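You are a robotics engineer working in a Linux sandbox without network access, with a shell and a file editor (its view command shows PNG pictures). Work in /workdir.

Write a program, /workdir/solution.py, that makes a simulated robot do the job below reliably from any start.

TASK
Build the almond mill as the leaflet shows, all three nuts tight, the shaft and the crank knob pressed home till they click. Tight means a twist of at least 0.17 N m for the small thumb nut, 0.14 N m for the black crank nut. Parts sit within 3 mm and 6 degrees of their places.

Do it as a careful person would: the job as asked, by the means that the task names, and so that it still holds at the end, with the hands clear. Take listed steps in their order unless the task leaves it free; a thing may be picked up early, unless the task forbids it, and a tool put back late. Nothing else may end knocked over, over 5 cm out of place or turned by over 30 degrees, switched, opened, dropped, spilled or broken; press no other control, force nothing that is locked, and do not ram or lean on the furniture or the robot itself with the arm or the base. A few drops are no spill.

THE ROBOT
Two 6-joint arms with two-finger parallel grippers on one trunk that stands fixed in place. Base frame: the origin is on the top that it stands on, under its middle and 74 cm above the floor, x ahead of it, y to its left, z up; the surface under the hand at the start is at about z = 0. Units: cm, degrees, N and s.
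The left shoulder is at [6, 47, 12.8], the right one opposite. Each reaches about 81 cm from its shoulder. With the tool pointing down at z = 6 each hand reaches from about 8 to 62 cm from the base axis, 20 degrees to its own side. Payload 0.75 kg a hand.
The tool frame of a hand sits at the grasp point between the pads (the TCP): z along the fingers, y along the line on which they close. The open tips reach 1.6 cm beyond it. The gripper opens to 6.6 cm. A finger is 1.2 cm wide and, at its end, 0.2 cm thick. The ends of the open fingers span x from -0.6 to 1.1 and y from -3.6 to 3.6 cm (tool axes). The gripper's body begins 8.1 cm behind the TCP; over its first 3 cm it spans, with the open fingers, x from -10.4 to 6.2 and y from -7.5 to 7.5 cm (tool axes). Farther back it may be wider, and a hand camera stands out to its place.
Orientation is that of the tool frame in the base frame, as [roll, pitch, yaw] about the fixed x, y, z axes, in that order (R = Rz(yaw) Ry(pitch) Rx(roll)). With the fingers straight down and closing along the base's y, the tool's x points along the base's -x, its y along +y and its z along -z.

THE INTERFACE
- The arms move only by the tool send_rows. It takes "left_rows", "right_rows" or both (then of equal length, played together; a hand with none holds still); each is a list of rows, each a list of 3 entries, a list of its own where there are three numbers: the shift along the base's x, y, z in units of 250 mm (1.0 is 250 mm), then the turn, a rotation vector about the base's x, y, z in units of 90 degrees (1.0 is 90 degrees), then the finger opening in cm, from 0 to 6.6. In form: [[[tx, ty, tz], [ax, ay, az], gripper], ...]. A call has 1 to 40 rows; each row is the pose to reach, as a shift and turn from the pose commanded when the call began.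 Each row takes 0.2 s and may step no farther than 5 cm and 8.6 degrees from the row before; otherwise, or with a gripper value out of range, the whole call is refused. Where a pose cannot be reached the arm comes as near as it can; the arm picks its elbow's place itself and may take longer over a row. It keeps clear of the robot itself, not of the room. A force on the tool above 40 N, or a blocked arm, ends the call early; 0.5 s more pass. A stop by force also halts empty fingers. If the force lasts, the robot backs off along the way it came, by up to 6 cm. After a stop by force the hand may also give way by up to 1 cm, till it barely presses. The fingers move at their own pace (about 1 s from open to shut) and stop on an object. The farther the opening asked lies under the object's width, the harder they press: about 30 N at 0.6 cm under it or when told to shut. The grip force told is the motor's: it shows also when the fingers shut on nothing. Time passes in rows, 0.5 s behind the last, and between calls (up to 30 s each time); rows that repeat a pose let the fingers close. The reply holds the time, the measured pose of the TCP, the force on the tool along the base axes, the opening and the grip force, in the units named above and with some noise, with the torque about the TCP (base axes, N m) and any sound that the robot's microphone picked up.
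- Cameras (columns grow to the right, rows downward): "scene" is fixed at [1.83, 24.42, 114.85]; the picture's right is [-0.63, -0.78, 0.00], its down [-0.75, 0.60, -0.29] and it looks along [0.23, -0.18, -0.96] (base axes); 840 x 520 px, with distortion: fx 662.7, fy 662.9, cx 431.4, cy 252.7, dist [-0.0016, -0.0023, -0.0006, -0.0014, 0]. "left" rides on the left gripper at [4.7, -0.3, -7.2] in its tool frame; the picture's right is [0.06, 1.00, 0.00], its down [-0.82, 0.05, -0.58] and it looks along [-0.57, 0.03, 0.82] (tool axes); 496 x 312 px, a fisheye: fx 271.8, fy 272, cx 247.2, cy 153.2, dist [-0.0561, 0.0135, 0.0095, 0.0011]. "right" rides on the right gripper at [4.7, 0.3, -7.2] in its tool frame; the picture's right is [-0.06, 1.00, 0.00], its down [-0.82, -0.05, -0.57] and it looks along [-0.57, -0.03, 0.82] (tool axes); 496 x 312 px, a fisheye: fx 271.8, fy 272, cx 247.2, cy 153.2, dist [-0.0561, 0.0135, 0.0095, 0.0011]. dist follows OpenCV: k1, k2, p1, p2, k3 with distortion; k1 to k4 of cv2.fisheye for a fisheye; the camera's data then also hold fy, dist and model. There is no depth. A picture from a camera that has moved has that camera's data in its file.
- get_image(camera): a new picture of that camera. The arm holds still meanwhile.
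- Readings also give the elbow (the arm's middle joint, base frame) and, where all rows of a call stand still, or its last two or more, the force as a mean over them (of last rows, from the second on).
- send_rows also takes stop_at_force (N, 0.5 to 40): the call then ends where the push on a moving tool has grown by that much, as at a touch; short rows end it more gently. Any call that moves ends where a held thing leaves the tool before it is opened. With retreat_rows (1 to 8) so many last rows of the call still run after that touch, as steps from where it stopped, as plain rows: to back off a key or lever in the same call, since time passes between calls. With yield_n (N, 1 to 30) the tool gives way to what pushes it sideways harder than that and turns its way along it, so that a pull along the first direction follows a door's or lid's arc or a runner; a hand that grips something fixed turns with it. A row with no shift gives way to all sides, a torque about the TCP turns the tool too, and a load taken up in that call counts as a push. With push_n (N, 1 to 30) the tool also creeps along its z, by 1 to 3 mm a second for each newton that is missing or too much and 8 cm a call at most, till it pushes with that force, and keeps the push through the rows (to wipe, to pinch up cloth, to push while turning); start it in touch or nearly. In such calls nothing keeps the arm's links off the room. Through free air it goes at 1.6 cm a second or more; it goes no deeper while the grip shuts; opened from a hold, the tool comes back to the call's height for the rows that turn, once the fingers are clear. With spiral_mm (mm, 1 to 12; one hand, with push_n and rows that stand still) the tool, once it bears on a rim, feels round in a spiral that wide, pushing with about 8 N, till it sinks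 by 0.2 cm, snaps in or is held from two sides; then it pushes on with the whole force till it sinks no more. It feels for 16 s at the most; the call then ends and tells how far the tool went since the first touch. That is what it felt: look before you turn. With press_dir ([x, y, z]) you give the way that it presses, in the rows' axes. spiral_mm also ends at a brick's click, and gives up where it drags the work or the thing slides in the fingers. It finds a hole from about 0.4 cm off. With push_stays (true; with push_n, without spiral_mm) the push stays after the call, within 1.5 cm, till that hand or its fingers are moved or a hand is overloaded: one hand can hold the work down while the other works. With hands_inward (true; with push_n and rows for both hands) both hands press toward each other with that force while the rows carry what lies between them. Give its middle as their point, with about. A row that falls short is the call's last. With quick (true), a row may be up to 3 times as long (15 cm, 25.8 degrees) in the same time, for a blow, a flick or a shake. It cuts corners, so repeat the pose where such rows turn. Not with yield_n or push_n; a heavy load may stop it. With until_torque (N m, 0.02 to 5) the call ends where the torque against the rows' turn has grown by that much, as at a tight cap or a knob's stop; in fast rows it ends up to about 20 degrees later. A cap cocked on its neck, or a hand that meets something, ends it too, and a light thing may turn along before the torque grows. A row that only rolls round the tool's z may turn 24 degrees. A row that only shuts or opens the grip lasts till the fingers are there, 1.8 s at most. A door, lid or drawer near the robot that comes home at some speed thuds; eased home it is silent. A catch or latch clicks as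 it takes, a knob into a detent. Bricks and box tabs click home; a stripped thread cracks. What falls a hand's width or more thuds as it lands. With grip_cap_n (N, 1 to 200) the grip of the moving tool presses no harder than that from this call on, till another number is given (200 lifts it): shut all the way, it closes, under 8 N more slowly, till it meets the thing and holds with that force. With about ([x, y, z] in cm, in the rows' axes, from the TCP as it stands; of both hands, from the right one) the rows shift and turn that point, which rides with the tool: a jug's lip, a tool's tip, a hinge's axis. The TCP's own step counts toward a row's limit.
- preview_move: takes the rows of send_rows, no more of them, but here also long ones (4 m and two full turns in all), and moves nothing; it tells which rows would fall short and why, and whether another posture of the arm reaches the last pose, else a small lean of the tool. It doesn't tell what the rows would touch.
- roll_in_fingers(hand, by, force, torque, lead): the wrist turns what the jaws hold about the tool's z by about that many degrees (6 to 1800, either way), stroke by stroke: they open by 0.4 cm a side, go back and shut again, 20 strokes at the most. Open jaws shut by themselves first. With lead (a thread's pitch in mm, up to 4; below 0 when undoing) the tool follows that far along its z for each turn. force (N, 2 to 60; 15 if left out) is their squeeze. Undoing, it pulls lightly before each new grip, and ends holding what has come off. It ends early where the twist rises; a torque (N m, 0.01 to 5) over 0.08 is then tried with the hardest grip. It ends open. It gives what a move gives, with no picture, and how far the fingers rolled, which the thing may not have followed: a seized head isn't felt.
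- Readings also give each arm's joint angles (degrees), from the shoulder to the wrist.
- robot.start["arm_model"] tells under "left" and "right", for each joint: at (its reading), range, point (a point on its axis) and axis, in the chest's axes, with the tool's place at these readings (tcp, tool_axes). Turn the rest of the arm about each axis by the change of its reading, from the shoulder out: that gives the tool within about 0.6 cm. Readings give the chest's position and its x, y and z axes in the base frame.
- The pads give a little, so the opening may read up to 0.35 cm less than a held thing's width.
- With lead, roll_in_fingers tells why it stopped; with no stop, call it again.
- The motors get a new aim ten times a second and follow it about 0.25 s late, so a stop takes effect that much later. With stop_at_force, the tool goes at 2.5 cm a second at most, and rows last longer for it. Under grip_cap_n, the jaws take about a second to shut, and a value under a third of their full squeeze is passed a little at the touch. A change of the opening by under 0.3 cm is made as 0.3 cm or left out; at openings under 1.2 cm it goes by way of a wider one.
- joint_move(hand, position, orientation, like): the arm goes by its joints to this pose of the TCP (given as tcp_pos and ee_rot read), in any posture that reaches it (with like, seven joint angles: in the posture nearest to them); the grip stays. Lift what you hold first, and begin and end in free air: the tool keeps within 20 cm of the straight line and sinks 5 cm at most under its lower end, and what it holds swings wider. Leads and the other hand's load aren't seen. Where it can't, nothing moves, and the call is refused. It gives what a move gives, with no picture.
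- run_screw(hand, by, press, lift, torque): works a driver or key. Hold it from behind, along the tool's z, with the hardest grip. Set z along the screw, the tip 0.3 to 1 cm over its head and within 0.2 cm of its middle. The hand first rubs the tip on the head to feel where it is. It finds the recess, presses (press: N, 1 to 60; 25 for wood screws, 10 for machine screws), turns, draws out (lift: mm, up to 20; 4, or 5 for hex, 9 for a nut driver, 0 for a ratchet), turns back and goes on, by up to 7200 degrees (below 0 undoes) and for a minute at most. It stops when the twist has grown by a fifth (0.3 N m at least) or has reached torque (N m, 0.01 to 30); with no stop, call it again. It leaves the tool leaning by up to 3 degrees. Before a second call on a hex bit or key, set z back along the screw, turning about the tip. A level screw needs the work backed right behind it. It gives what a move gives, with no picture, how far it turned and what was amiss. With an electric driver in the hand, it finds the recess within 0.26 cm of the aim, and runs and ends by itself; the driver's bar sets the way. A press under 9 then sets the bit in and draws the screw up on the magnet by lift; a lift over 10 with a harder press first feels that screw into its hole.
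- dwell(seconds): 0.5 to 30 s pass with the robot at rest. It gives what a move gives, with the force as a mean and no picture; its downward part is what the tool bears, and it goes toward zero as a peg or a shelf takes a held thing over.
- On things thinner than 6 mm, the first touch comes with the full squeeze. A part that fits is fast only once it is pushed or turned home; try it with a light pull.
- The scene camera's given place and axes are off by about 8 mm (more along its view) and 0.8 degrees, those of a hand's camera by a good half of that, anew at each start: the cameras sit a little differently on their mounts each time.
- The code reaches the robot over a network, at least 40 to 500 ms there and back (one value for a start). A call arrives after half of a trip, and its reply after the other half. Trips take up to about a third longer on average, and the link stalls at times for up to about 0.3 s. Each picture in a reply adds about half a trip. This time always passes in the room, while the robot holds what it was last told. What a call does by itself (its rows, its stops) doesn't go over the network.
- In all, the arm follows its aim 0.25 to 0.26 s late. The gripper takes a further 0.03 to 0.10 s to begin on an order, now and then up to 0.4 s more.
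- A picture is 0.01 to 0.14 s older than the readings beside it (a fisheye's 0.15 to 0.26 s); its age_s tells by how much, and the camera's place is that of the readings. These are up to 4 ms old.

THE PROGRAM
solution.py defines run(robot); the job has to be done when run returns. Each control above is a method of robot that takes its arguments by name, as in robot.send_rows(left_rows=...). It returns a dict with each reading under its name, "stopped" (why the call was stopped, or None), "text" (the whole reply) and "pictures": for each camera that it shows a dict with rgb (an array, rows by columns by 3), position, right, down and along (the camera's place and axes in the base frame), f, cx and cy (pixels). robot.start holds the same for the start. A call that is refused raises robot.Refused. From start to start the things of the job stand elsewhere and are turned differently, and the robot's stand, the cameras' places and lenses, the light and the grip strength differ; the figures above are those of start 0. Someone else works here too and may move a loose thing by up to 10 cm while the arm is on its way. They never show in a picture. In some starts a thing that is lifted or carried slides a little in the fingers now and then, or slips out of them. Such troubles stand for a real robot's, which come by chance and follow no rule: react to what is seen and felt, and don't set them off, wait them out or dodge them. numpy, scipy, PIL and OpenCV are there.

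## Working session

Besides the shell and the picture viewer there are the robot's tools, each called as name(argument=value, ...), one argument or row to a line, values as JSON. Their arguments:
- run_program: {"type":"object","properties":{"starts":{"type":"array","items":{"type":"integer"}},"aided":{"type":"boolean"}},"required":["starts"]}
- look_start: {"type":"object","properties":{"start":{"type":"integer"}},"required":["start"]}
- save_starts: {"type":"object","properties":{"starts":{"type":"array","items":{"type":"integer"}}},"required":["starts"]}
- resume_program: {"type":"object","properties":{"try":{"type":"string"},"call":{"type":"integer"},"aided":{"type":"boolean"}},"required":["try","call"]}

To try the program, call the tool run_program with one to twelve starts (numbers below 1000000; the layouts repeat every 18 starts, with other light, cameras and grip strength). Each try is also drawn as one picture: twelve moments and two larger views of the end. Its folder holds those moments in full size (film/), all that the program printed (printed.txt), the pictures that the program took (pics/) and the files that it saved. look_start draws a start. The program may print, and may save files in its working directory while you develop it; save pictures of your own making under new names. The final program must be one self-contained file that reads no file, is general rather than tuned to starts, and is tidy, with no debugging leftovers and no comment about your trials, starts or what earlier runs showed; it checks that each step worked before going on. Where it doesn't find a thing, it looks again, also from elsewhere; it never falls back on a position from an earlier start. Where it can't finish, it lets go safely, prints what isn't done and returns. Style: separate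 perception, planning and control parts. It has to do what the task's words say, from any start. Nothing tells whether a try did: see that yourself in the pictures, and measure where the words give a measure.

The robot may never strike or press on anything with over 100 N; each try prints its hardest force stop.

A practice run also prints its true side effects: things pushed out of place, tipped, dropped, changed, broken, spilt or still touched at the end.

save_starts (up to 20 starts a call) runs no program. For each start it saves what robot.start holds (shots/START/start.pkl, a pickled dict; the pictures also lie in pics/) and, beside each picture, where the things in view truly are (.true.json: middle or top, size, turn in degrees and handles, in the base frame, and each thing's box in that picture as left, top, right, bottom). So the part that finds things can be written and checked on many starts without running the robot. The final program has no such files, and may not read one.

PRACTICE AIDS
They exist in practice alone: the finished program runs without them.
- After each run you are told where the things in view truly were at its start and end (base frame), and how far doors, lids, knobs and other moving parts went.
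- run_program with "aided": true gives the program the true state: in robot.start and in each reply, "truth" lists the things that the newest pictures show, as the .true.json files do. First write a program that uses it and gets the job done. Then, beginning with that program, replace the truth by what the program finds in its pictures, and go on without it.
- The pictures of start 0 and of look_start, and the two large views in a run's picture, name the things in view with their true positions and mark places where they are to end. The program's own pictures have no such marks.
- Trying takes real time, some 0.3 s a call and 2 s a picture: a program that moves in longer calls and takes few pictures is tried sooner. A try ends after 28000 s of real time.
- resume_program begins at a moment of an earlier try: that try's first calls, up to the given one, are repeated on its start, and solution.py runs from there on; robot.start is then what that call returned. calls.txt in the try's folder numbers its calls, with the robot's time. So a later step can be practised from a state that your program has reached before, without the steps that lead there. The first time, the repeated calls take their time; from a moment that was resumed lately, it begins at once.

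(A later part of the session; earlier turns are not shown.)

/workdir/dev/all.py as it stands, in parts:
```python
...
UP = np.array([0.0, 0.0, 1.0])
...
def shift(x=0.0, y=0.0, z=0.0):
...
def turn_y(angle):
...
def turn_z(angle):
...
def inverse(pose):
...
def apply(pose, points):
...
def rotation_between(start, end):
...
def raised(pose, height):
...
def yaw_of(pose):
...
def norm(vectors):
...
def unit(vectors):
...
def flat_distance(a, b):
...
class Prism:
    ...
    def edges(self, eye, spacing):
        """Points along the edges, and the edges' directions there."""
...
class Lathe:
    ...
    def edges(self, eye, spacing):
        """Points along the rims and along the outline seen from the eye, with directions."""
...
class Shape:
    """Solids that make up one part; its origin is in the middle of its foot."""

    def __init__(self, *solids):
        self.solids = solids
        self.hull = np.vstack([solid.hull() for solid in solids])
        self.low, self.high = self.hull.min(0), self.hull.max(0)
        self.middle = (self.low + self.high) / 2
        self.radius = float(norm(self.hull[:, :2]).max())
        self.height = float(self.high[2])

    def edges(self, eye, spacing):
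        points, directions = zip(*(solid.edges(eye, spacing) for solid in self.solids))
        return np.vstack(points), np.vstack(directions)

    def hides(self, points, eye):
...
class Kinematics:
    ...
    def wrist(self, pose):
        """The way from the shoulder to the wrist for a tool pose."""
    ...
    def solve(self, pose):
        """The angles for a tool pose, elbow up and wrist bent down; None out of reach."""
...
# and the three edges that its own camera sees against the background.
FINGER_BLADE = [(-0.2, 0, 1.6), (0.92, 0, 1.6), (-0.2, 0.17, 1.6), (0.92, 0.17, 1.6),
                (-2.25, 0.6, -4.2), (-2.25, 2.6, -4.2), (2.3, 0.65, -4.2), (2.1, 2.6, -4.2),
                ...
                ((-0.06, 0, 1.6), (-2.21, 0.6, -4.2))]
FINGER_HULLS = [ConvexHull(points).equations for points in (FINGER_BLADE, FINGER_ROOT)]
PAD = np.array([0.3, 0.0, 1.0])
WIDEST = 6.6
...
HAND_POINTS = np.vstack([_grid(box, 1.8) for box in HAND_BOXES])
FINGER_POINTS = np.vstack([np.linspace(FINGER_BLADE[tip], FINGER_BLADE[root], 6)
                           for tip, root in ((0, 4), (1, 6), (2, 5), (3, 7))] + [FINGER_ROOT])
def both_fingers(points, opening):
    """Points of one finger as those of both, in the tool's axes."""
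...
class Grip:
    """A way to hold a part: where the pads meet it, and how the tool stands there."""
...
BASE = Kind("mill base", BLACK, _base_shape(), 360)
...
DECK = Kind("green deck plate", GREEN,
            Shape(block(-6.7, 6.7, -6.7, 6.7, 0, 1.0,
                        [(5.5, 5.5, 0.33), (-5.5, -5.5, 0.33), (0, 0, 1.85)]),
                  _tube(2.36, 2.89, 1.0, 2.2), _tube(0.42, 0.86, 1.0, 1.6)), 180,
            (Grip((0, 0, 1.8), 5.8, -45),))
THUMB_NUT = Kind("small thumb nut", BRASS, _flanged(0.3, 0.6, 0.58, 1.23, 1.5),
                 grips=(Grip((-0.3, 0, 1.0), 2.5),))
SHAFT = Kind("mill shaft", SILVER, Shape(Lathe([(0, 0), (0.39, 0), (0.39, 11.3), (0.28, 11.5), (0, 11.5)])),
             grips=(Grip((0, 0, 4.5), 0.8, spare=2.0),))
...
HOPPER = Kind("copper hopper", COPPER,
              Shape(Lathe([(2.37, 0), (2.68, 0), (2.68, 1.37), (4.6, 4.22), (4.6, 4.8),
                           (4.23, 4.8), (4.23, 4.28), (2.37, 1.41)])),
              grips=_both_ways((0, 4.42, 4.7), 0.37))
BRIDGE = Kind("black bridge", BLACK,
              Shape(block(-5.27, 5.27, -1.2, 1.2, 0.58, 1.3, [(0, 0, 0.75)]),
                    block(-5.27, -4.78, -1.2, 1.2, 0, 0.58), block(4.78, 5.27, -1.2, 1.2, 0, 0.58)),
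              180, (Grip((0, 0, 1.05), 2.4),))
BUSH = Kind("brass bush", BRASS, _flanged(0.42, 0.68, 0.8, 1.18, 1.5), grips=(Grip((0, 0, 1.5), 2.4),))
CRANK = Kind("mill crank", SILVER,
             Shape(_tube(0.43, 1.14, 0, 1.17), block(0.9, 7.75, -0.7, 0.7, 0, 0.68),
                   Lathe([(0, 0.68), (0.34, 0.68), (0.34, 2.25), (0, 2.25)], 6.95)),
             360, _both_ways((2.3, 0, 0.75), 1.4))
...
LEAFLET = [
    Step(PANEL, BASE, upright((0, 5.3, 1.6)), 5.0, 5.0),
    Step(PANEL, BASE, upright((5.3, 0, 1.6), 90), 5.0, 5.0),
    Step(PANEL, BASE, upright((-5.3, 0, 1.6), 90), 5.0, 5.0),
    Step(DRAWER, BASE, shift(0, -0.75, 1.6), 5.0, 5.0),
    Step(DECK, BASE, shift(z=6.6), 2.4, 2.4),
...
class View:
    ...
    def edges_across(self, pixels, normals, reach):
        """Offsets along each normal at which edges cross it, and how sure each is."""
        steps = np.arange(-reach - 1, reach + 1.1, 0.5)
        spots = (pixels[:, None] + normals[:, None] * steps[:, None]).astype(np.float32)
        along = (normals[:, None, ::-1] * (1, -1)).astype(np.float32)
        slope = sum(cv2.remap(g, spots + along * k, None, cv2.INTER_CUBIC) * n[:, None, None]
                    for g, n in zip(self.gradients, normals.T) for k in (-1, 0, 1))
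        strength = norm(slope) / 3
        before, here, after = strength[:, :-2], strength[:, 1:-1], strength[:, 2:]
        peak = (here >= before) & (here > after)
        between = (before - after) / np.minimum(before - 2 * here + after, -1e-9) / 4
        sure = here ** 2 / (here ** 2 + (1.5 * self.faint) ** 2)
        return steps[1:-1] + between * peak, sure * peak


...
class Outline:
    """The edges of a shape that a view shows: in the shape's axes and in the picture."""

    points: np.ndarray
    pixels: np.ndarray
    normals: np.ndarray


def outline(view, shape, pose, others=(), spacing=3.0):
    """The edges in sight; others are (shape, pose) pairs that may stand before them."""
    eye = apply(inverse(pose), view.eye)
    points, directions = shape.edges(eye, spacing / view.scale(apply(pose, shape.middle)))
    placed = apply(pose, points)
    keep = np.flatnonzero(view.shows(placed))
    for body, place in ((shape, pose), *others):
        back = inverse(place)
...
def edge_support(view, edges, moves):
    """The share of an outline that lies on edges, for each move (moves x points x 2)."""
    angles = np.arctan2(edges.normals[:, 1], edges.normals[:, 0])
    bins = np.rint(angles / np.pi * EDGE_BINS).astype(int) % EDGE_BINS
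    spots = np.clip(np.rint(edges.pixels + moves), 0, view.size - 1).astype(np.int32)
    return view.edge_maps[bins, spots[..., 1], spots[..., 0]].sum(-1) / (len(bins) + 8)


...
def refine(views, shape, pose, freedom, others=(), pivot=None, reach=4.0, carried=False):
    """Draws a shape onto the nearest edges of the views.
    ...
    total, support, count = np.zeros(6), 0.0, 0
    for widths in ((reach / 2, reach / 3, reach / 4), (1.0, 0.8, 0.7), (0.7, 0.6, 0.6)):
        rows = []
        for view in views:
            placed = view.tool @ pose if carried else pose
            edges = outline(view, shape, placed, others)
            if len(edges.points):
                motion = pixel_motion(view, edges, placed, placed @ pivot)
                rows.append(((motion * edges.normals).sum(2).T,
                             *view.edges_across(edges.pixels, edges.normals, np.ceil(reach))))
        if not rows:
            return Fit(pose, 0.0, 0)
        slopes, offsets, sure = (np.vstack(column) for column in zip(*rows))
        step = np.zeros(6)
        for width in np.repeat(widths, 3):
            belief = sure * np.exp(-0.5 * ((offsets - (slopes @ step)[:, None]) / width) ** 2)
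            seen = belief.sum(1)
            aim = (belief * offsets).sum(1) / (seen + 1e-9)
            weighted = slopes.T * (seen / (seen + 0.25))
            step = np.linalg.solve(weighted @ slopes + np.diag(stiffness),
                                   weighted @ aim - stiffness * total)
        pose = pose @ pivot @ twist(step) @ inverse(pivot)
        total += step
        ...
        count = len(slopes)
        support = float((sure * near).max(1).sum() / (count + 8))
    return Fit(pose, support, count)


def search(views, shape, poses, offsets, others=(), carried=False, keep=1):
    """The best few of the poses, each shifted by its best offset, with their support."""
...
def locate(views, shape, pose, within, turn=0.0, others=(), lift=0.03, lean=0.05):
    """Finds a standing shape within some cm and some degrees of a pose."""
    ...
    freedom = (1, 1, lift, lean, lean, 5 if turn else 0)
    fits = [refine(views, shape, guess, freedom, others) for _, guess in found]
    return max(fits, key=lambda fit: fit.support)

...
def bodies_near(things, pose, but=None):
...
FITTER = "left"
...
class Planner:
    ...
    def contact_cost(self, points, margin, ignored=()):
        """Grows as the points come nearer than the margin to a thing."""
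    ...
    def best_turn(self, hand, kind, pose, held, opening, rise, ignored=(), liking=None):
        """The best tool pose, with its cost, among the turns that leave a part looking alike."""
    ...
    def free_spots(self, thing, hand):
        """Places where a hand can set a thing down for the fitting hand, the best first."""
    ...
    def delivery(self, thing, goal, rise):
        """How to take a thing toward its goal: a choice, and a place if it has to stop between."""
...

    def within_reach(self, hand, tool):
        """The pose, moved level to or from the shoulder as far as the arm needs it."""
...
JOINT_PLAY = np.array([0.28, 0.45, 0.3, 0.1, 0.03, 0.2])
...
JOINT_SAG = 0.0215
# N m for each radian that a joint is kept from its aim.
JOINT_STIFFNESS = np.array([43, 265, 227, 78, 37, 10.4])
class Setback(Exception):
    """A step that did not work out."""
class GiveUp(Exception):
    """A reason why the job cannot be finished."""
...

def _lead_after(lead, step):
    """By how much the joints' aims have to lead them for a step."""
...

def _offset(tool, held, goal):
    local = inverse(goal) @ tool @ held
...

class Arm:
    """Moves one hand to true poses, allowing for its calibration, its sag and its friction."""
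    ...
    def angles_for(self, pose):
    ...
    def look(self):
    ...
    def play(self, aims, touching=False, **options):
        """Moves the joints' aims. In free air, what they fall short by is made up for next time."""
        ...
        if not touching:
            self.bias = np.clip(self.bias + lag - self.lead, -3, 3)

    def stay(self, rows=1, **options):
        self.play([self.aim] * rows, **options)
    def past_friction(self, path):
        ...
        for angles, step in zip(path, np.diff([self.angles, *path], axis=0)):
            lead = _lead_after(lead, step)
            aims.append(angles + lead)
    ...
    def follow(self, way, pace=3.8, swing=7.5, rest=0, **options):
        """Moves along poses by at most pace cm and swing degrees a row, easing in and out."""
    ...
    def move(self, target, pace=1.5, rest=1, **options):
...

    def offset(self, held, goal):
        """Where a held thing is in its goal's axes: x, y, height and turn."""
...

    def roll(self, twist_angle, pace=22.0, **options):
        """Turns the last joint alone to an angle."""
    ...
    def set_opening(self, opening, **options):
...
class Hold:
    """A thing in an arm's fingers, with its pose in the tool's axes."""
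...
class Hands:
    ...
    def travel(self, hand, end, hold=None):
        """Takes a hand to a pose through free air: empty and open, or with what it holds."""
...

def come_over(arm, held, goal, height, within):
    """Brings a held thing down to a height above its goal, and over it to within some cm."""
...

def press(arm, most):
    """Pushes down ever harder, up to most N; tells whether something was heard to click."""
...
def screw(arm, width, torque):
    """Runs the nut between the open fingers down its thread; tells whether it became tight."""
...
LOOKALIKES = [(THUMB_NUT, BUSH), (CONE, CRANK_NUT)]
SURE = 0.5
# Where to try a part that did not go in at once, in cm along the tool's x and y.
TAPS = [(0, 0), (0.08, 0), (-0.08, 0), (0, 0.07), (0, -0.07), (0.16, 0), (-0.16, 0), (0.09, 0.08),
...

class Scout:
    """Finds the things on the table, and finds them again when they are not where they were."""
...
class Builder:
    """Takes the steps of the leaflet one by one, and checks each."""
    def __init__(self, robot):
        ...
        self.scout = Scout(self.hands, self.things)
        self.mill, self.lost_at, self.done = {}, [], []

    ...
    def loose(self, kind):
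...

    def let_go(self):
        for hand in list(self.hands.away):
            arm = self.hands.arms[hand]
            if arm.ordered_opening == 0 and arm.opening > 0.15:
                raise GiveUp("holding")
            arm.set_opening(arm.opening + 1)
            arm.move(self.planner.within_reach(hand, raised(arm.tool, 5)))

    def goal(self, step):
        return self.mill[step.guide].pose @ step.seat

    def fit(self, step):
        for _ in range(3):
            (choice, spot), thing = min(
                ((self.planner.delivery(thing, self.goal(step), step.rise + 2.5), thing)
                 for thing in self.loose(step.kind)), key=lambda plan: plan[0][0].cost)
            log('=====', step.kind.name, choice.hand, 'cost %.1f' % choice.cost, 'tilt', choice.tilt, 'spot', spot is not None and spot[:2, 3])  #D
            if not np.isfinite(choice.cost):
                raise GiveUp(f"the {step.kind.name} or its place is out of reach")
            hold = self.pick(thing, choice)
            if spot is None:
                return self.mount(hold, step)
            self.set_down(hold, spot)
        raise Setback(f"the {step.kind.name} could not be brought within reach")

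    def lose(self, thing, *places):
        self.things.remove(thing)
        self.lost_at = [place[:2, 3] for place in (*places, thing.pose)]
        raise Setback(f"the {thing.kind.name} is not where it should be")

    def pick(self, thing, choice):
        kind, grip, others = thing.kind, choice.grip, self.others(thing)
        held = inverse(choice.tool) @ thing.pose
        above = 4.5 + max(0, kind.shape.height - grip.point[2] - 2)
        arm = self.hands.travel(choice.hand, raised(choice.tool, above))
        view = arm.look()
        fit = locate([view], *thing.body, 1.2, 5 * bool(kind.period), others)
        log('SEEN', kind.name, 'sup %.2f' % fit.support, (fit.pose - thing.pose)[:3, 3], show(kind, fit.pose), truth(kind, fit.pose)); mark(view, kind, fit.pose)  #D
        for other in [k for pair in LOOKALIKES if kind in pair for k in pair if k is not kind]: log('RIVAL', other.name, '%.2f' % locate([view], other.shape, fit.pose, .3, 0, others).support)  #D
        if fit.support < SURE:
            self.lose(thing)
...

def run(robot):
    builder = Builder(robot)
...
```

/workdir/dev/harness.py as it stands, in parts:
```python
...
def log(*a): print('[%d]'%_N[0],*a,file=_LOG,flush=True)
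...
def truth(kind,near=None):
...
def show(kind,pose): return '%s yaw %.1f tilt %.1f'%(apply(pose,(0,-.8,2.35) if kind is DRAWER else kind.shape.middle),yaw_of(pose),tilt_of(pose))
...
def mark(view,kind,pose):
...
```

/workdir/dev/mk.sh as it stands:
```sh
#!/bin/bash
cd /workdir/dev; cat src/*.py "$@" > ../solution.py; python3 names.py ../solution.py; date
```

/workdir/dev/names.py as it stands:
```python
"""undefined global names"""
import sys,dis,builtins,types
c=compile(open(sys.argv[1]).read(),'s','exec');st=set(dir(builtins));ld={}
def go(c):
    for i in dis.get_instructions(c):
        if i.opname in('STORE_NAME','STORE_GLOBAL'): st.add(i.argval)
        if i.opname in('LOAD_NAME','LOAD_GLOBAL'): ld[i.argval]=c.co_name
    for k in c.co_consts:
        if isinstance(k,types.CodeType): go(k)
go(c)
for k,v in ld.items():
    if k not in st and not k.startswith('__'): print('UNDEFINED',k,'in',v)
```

```bash
cd /workdir/dev; cp -r src src_024; cat > ed.py <<'E'
import glob
def f(n): return glob.glob(f'/workdir/dev/src/{n}_*.py')[0]
def rep(n,a,b,cnt=1):
    p=f(n) if isinstance(n,int) else n;s=open(p).read();assert s.count(a)>=1,('missing',a[:60]);assert cnt!=1 or s.count(a)==1,('many',a[:60]);open(p,'w').write(s.replace(a,b))
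def span(n,a,b,new):
    p=f(n) if isinstance(n,int) else n;s=open(p).read();assert s.count(a)==1,(s.count(a),a);i=s.index(a);j=s.index(b,i+1) if b else len(s);open(p,'w').write(s[:i]+new+s[j:])
E
cat > t.py <<'E'
from ed import *
span(15,'FINGER_BLADE =','FINGER_HULLS','''FINGER_BLADE = [(-0.3, 0, 1.6), (0.82, 0, 1.6), (-0.3, 0.17, 1.6), (0.82, 0.17, 1.6),
                (-2.35, 0.6, -4.2), (-2.35, 2.6, -4.2), (2.2, 0.65, -4.2), (2.0, 2.6, -4.2),
                (1.65, 2.05, -2.5)]
FINGER_ROOT = [(x, y, z) for y in (0.65, 2.62)
               for x, z in ((2.1, -3.9), (2.6, -4.45), (2.7, -5.2), (2.2, -7.0), (-2.2, -7.0),
                            (-2.6, -5.0), (-2.35, -4.0))]
FINGER_EDGES = [((1.61, 2.01, -2.5), (0.79, 0.17, 1.6)), ((0.79, 0.01, 1.6), (-0.16, 0, 1.6)),
                ((-0.16, 0, 1.6), (-2.31, 0.6, -4.2))]
''')
rep(15,'PAD = np.array([0.3,','PAD = np.array([0.2,')
rep(17,'Grip((-0.3, 0, 1.0)','Grip((-0.2, 0, 1.0)',2)
rep(10,'''    """Solids that make up one part; its origin is in the middle of its foot."""

    def __init__(self, *solids):
        self.solids = solids''','''    """Solids that make up one part; its origin is in the middle of its foot.

    focus: the middle and the radius of a ball, outside of which its edges are left out.
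    """

    def __init__(self, *solids, focus=((0, 0, 0), np.inf)):
        self.solids, self.focus = solids, focus''')
rep(10,'''        points, directions = zip(*(solid.edges(eye, spacing) for solid in self.solids))
        return np.vstack(points), np.vstack(directions)''','''        edges = (solid.edges(eye, spacing) for solid in self.solids)
        points, directions = map(np.vstack, zip(*edges))
        keep = norm(points - self.focus[0]) < self.focus[1]
        return points[keep], directions[keep]''')
rep(20,'''        strength = norm(slope) / 3
        before, here, after = strength[:, :-2], strength[:, 1:-1], strength[:, 2:]
''','''        strength = norm(slope) / 3
        steepness = strength * np.exp(cv2.remap(self.tones, spots, None, cv2.INTER_CUBIC)[..., 0])
        before, here, after = steepness[:, :-2], steepness[:, 1:-1], steepness[:, 2:]
''')
rep(20,'''        sure = here ** 2 / (here ** 2 + (1.5 * self.faint) ** 2)
        return steps[1:-1] + between * peak, sure * peak''','''        sure = strength ** 2 / (strength ** 2 + (1.5 * self.faint) ** 2)
        return steps[1:-1] + between * peak, sure[:, 1:-1] * peak''')
rep(20,'''    normals: np.ndarray


def outline''','''    normals: np.ndarray

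    @cached_property
    def weights(self):
        """Points count the more, the fewer others run their way."""
        rarity = (np.abs(self.normals @ self.normals.T) > 0.85).sum(1) ** -0.6
        return rarity * len(rarity) / max(rarity.sum(), 1e-9)


def outline''')
rep(20,"spots[..., 1], spots[..., 0]].sum(-1) / (len(bins) + 8)","spots[..., 1], spots[..., 0]] @ edges.weights / (len(bins) + 8)")
rep(20,"rows.append(((motion * edges.normals).sum(2).T,\n","rows.append(((motion * edges.normals).sum(2).T, edges.weights,\n")
rep(20,"slopes, offsets, sure = (np.vstack(column) for column in zip(*rows))","slopes, weights, offsets, sure = map(np.concatenate, zip(*rows))")
rep(20,"(sure * near).max(1).sum() / (count + 8)","(sure * near).max(1) @ weights / (count + 8)")
rep(20,'''    fits = [refine(views, shape, guess, freedom, others) for _, guess in found]
    return max(fits, key=lambda fit: fit.support)''','''    fits = [refine(views, shape, guess, freedom, others) for _, guess in found]
    return max(fits, key=lambda fit: fit.support - 0.04 * flat_distance(fit.pose, pose))''')

# control
rep(40,"            self.bias = np.clip(self.bias + lag - self.lead, -3, 3)","            self.learn(lag - self.lead)")
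rep(40,'''    def stay(self''','''    def learn(self, shortfall):
        self.bias = np.clip(self.bias + JOINT_LEARNING * shortfall, -3, 3)

    def stay(self''')
rep(40,'''# N m for each radian''','''# The share of a joint's shortfall that is made up for in its next move.
JOINT_LEARNING = np.array([0, 0.8, 0.8, 0.4, 0.4, 0.4])
# N m for each radian''')
span(40,'def _offset(','class Arm','')
rep(40,'def _lead_after','def lead_after');rep(40,'= _lead_after(lead, step)','= lead_after(lead, step)')
span(40,'    def offset(self','    def roll(','''    def give(self, angles):
        """Degrees by which the joints' aims lead them for each N that the pads push down."""
        forward = self.kinematics.forward
        sinking = [apply(forward(angles), PAD)[2] - apply(forward(angles + nudge), PAD)[2]
                   for nudge in 0.01 * np.eye(6)]
        return np.degrees(np.array(sinking) / 100 / np.radians(0.01) / JOINT_STIFFNESS)

    def strain(self, angles, force):
        """Aims for the joints with which the pads push down by a force at these angles."""
        lead = force * self.give(angles)
        return angles + lead + np.clip(lead / 0.1, -1, 1) * JOINT_PLAY

''')
span(45,'def come_over','def press(','''class Plunge:
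    """Takes a held thing up and down a goal's axis in fine steps, and feels what stops it.

    Only the wrist steers sideways, as the other joints have too much friction for that. Round
    the gate, the height at which a touch is expected, the arm sinks in its softest way.
    """

    def __init__(self, arm, held, goal, gate):
        self.arm, self.held, self.goal, self.gate = arm, held, goal, gate
        self.aside, self.wanted, self.posture = np.zeros(3), self.height, arm.angles
        at_gate = self._straight(gate)
        give = arm.give(at_gate) * (0, 1, 1, 0, 0, 0)
        wrists = [arm.kinematics.wrist(arm.kinematics.forward(at_gate + lead)) for lead in (0, give)]
        self.bend = give / (wrists[0] - wrists[1])[2] + at_gate - self._straight(gate - 1)

    def _offset(self, tool):
        local = inverse(self.goal) @ tool @ self.held
        return np.array([local[0, 3], local[1, 3], yaw_of(local), local[2, 3]])

    @property
    def offset(self):
        """Where the thing is in the goal's axes: x, y, turn and height."""
        return self._offset(self.arm.tool)

    @property
    def height(self):
        return self.offset[3]

    @property
    def lag(self):
        return self.height - self.wanted

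    def _straight(self, height):
        return self.arm.angles_for(self.goal @ shift(z=height) @ inverse(self.held))

    def _posture(self, height):
        forward, angles = self.arm.kinematics.forward, self._straight(height)
        angles[1:3] += self.bend[1:3] * np.clip(self.gate - height, -1, 0.4)
        angles[0] = self.arm.angles[0]
        miss, *nudged = (self._offset(forward(angles + nudge))[:3]
                         for nudge in np.vstack([np.zeros(6), 0.01 * np.eye(6)[3:]]))
        angles[3:] -= np.linalg.solve((np.array(nudged) - miss).T / 0.01, miss - self.aside)
        return angles

    def go(self, height, wobble=()):
        """Moves to a height; the wrist then goes through the wobble's angles."""
        arm, aims = self.arm, []
        lead, count = arm.lead, 1 + int(np.ceil(abs(height - self.wanted) / 1.2))
        for level in np.linspace(self.wanted, height, count + 1)[1:]:
            posture = self._posture(level)
            lead = lead_after(lead, posture - self.posture) * (0, 1, 1, 0, 0, 0)
            self.wanted, self.posture = level, posture
            aims.append(posture + lead)
        aims += [aims[-1] + (0, 0, 0, *angles) for angles in wobble]
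        # The robot leaves out very small steps; a swing of the waist's aim within its play
        # makes it take them.
        swing = np.eye(6)[0] * min(0.22, 8 / norm(arm.kinematics.wrist(arm.tool)[:2]))
        arm.play([*(aims + swing), aims[-1] - swing], touching=True)
        arm.lead = lead
        log('  go %.2f' % height, 'lag %.2f' % self.lag, 'miss', self.offset[:3] - self.aside, 'dq', arm.angles - self.posture, 'F', arm.force)  #D

    def glide(self, height):
        """Moves to a height through free air."""
        self.go(height)
        self.arm.learn(self.posture - self.arm.angles)

    def approach(self, height):
        if norm(self.offset[:2]) > 0.3 or abs(self.offset[2]) > 3:
            start = np.clip(self.height - 0.5, height + 1, height + 2)
            self.arm.move(self.goal @ shift(z=start) @ inverse(self.held))
            self.wanted, self.posture = self.height, self.arm.angles
        for above in (0.7, 0.35, 0):
            self.glide(height + above)

    def sink(self, floor, firmness, stride):
        """Sinks till the thing is at the floor, or holds back the arm by about firmness cm."""
        while self.height > floor:
            step = firmness if self.lag > firmness / 3 else np.clip(self.height - 0.3, firmness, stride)
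            self.go(self.height - step)
            if self.lag > 0.65 * firmness:
                break
            if stride > firmness:
                self.aside = (self.aside + self.offset[:3]) / 2
                if self.lag < 0.1:
                    self.arm.learn((self.posture - self.arm.angles) * (0, 0.5, 0.5, 0, 0, 0))
        return self.height <= floor

    def tap(self, aside, firmness):
        """Tries the gate at a spot; tells whether the thing went in."""
        if self.lag > 0.1:
            self.go(max(self.height, self.gate - 0.1) + 0.3)
        self.aside = np.array(aside)
        self.go(self.wanted - 0.3 - firmness)
        floor = self.gate - 0.45
        return self.height <= floor or self.lag < 0.65 * firmness and self.sink(floor, firmness, firmness)

    def jiggle(self, firmness, size):
        """Lets the wrist wobble while the arm bears down, to free a part that binds."""
        rows = np.arange(1, 25)[:, None]
        self.go(self.height - firmness, size * np.array([0.8, 0.5, 1.5]) * np.sin(2 * np.pi * rows / (12, 4.8, 8)))


''')

# job
span(50,'# Where to try','class Scout','''# Where to try a part that does not go in at once, in cm: a spiral like a sunflower's.
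TAPS = [0.05 * np.sqrt(count) * turn_z(137.5 * count)[:2, 0] for count in range(28)]


''')
span(50,'    def let_go(self)','def run(','''    def let_go(self):
        if self.hold:
            spot = next(self.planner.free_spots(self.hold.thing, self.hold.arm.hand))
            self.set_down(self.hold, spot)
        for hand in list(self.hands.away):
            arm = self.hands.arms[hand]
            arm.set_opening(arm.opening + 1)
            arm.move(self.planner.within_reach(hand, raised(arm.tool, 5)))

    def goal(self, step):
        return self.mill[step.guide].pose @ step.seat

    def fit(self, step):
        for _ in range(3):
            (choice, spot), thing = min(
                ((self.planner.delivery(thing, self.goal(step), step.rise + 2.5), thing)
                 for thing in self.loose(step.kind)), key=lambda plan: plan[0][0].cost)
            log('=====', step.kind.name, choice.hand, 'cost %.1f' % choice.cost, 'tilt', choice.tilt, 'spot', spot is not None and spot[:2, 3])  #D
            if not np.isfinite(choice.cost):
                raise GiveUp(f"the {step.kind.name} or its place is out of reach")
            if spot is None:
                return self.mount(thing, choice, step)
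            self.set_down(self.pick(thing, choice), spot)
        raise Setback(f"the {step.kind.name} could not be brought within reach")

    def lose(self, thing, *places):
        self.things.remove(thing)
        self.hold, self.lost_at = None, [place[:2, 3] for place in (*places, thing.pose)]
        raise Setback(f"the {thing.kind.name} is not where it should be")

    def pick(self, thing, choice):
        kind, grip, others = thing.kind, choice.grip, self.others(thing)
        held = inverse(choice.tool) @ thing.pose
        arm = self.hands.travel(choice.hand, self.planner.overview(choice.hand, choice.tool))
        views = [arm.look()]
        fit = locate(views, *thing.body, 1.2, 5 * bool(kind.period), others, lift=0.003)
        log('SEEN', kind.name, 'sup %.2f' % fit.support, (fit.pose - thing.pose)[:3, 3], show(kind, fit.pose), truth(kind, fit.pose))  #D
        for other in [k for pair in LOOKALIKES if kind in pair for k in pair if k is not kind]: log('RIVAL', other.name, '%.2f' % locate(views, other.shape, fit.pose, .3, 0, others).support)  #D
        if fit.support < SURE:
            mark(views[0], kind, fit.pose)  #D
            self.lose(thing)
        thing.pose = fit.pose
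        arm.ordered_opening = grip.opening
        tool = thing.pose @ inverse(held)
        arm.follow([raised(tool, rise) for rise in (arm.tool[2, 3] - tool[2, 3] - 1, 2)], pace=2)
        Plunge(arm, held, thing.pose, 0).approach(0)
        views.append(arm.look())
        fit = locate(views, *thing.body, 0.3, 2 * bool(kind.period), others, lift=0.3)
        log('NEAR', 'sup %.2f' % fit.support, (fit.pose - thing.pose)[:3, 3]); [mark(view, kind, fit.pose) for view in views]  #D
        thing.pose = fit.pose
        arm.set_opening(0, grip_cap_n=200)
        arm.stay(1, touching=True)
        view = arm.look()
        fit = locate([view], *thing.body, 0.3, 2 * bool(kind.period), others, lift=0.001)
        log('GRIPPED', kind.name, 'w', arm.opening, 'sup %.2f' % fit.support, fit.count, 'moved', view.tool[:3, :3].T @ (fit.pose - thing.pose)[:3, 3], 'd', (inverse(view.tool) @ fit.pose - held)[:3, 3], 'rot', rotation_between(held, inverse(view.tool) @ fit.pose)); mark(view, kind, fit.pose)  #D
        if fit.support < SURE - 0.1 or not -0.45 < arm.opening - grip.width < 0.3:
            arm.set_opening(grip.opening)
            self.lose(thing)
        thing.pose = fit.pose
        self.hold = Hold(arm, thing, grip, inverse(view.tool) @ fit.pose)
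        Plunge(arm, self.hold.pose, thing.pose, 0).go(3.5)
        return self.hold

    def check_hold(self, hold):
        """Looks at what the fingers hold, and allows for its having slid or swung."""
        arm, shape = hold.arm, hold.thing.kind.shape
        view = arm.look()
        others = bodies_near(self.things, view.tool, hold.thing)
        slides = np.outer(np.arange(-0.4, 1.5, 0.04), -view.tool[2, :3])
        swings = [shift(*PAD) @ turn_y(angle) @ shift(*-PAD) @ hold.pose for angle in range(-15, 16)]
        guesses = [hold.pose, search([view], shape, [hold.pose], slides, others, carried=True)[0][1],
                   search([view], shape, swings, np.zeros((1, 3)), others, carried=True)[0][1]]
        freedoms = [(0.002, 0.01, 0.002, 0.05, 0.02, 0.1), (0.002, 0.01, 0.1, 0.05, 0.02, 0.1), (0.002, 0.01, 0.002, 0.05, 2, 0.1)]
        fits = [refine([view], shape, guess, freedom, others, inverse(guess) @ shift(*PAD), carried=True)
                for guess, freedom in zip(guesses, freedoms)]
        fit = max(fits, key=lambda fit: fit.support + 0.05 * (fit is fits[0]))
        log('HELD', hold.thing.kind.name, 'w', arm.opening, 'sup', np.array([f.support for f in fits]), fit.count, 'same', (fits[0].pose - hold.pose)[:3, 3], 'slid %.2f' % (fits[1].pose - hold.pose)[2, 3], 'swung %.1f' % rotation_between(hold.pose, fits[2].pose)[1], show(hold.thing.kind, view.tool @ fit.pose), truth(hold.thing.kind, view.tool @ fit.pose)); mark(view, hold.thing.kind, view.tool @ fit.pose)  #D
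        if fit.support < SURE - 0.2 and arm.opening < hold.grip.width - 0.3:
            self.lose(hold.thing, arm.tool)
        if fit is not fits[0]:
            hold.pose = fit.pose
        return fit is fits[0]

    def release(self, hold, pose):
        arm = hold.arm
        hold.thing.pose, self.hold = pose, None
        arm.set_opening(hold.grip.width + 0.9)
        Plunge(arm, inverse(arm.tool) @ pose, pose, 0).go(2.5)

    def set_down(self, hold, spot):
        arm, thing = hold.arm, hold.thing
        _, tool = self.planner.best_turn(arm.hand, thing.kind, spot, inverse(hold.pose),
                                         hold.grip.width + 0.8, 2, [thing])
        spot = tool @ hold.pose
        self.hands.travel(arm.hand, raised(tool, 3), hold)
        self.check_hold(hold)
        plunge = Plunge(arm, hold.pose, spot, 0)
        plunge.approach(0.4)
        plunge.sink(-1, 0.3, 0.3)
        self.release(hold, spot)

    def inspect(self, tool):
        """Looks at the mill from above a tool pose and from beside that, and measures it anew."""
        poses = [raised(tool, 1.5), self.planner.overview(FITTER, tool)]
        views = [self.hands.travel(FITTER, pose).look() for pose in poses]
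        frame = self.mill.get(DECK, self.mill[BASE])
        fit = locate(views, *frame.body, 0.5, 2, self.others(frame), lift=0.3, lean=0.1)
        log('TRACK', frame.kind.name, 'sup %.2f' % fit.support, fit.count, (fit.pose - frame.pose)[:3, 3], rotation_between(frame.pose, fit.pose), show(frame.kind, fit.pose), truth(frame.kind)); [mark(view, frame.kind, fit.pose) for view in views]  #D
        if fit.support > SURE:
            moved = fit.pose @ inverse(frame.pose)
            for thing in self.things:
                if thing.fitted:
                    thing.pose = moved @ thing.pose
        return views

    def sight(self, step, choice):
        """Measures where a part has to go, with the arm standing as it will for that."""
        held, guide = choice.grip.tool(choice.tilt), self.mill[step.guide]
        _, tool = self.planner.best_turn(FITTER, step.kind, self.goal(step), held,
                                         choice.grip.width + 0.8, step.rise + 2.5)
        turn = inverse(self.goal(step)) @ tool @ inverse(held)
        views = self.inspect(raised(tool, step.rise))
        mouth = Shape(*guide.kind.shape.solids,
                      focus=(apply(step.seat, step.entry * UP), step.kind.shape.radius + 0.8))
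        fit = locate(views, mouth, guide.pose, 0.3, 0, self.others(guide), lift=0.02, lean=0)
        log('MOUTH', 'sup %.2f' % fit.support, fit.count, (fit.pose - guide.pose)[:3, 3]); [mark(view, guide.kind, fit.pose) for view in views]  #D
        return (fit.pose if fit.support > SURE else guide.pose) @ step.seat @ turn

    def insert(self, hold, step, goal):
        """Feels a held part into its place."""
        arm = hold.arm
        self.hands.travel(arm.hand, raised(goal @ inverse(hold.pose), step.rise + 2.5), hold)
        firmness = 0.25 if step.kind.shape.radius > 3 or step.kind is SHAFT else 0.35
        seated = 0.8 if step.torque else 0.35
        for count, spot in enumerate(TAPS):
            if count % 7 == 0:
                self.check_hold(hold)
                plunge = Plunge(arm, hold.pose, goal, step.entry)
                plunge.approach(step.entry + 0.3)
            entered = plunge.tap((*spot, 0), firmness)
            log('TAP', count, entered, 'h %.2f' % (plunge.height - step.entry), plunge.offset[:3])  #D
            if entered and (step.kind.shape.radius < 3 or self.check_hold(hold)):
                plunge.sink(-0.7, 0.35, 0.9)
                for size in (1, 1, 1.5, 2):
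                    if plunge.height > seated:
                        plunge.jiggle(0.35, size)
                        plunge.sink(-0.7, 0.35, 0.9)
                        log('JIG', plunge.offset)  #D
                log('BOTTOM', plunge.offset)  #D
                if plunge.height < seated:
                    return
                mark(arm.look(), step.kind, arm.tool @ hold.pose); log('STUCK', truth(step.kind, goal))  #D
                break
            if entered:
                plunge.go(step.entry + 2)
                plunge = Plunge(arm, hold.pose, goal, step.entry)
                plunge.approach(step.entry + 0.3)
        plunge.go(step.rise + 1.5)
        raise Setback(f"the {step.kind.name} does not go in")

    def mount(self, thing, choice, step):
        goal = self.sight(step, choice)
        turn = inverse(thing.pose) @ choice.tool @ inverse(choice.grip.tool(choice.tilt))
        goal = goal @ inverse(turn)
        hold = self.pick(thing, choice)
        arm = hold.arm
        self.insert(hold, step, goal)
        if step.clicks:
            log('PRESS', press(arm, 28))
        if step.torque:
            arm.set_opening(hold.grip.width + 1.1)
            log('SCREW', screw(arm, hold.grip.width, step.torque))
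        tool = arm.tool
        self.release(hold, goal)
        views = self.inspect(raised(tool, max(2, step.rise)))
        fit = locate(views, thing.kind.shape, self.goal(step), 0.5, 3 * bool(thing.kind.period), self.others(thing), lift=0.3, lean=1)
        log('PLACED', thing.kind.name, 'sup %.2f' % fit.support, fit.count, (inverse(self.goal(step)) @ fit.pose)[:3, 3], rotation_between(self.goal(step), fit.pose), show(thing.kind, self.goal(step)), truth(thing.kind, fit.pose)); [mark(view, thing.kind, fit.pose) for view in views]  #D
        thing.pose, thing.fitted, self.mill[thing.kind] = self.goal(step), True, thing


''')
rep(50,"self.mill, self.lost_at, self.done = {}, [], []","self.mill, self.lost_at, self.done, self.hold = {}, [], [], None")
rep(30,'''    def within_reach(self''','''    def overview(self, hand, tool):
        """A pose near a tool pose that is clear of all things, with the camera over the pads."""
        aside = apply(tool, PAD) - apply(tool, self.kinematics[hand].camera)
        if norm(aside[:2]) < 2.5:
            aside = tool[:3, 0]
        options = []
        for rise in np.arange(3, 12, 1.5):
            pose = self.within_reach(hand, shift(*4.5 * unit(aside[:2]), rise) @ tool)
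            fingers = apply(pose, both_fingers(FINGER_POINTS, WIDEST))
            points = np.vstack([fingers, apply(pose, HAND_POINTS)])
            options.append((self.contact_cost(points, 1.5) + self.clutter(points).max() + rise / 100, pose))
        return min(options, key=first)[1]

    def within_reach(self''')
E
python3 t.py; cat >> harness.py <<'E'
_START=int(_os.getcwd().split('start')[1].split('_')[0])
E
cat > x8.py <<'E'

_take=Builder.take
def _t(self,step):
    i=LEAFLET.index(step);g=_START//18%3
    if i not in [range(0,7),[4,*range(7,18)],[4,7,11,12,13,14,15,16,17]][g]: return
    for _ in range(2):
        try: return self.fit(step)
        except Setback as s:
            log('SETBACK',s)
            if self.hold and step.kind is SHAFT: raise GiveUp('shaft')
            self.let_go()
    log('SKIPPED',step.kind.name)
    if step.kind in (DECK,SHAFT,HOPPER,BRIDGE,BUSH,CRANK): raise GiveUp('skip')
Builder.take=_t
E
./mk.sh harness.py x8.py
```

```text
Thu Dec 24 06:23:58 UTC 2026
```

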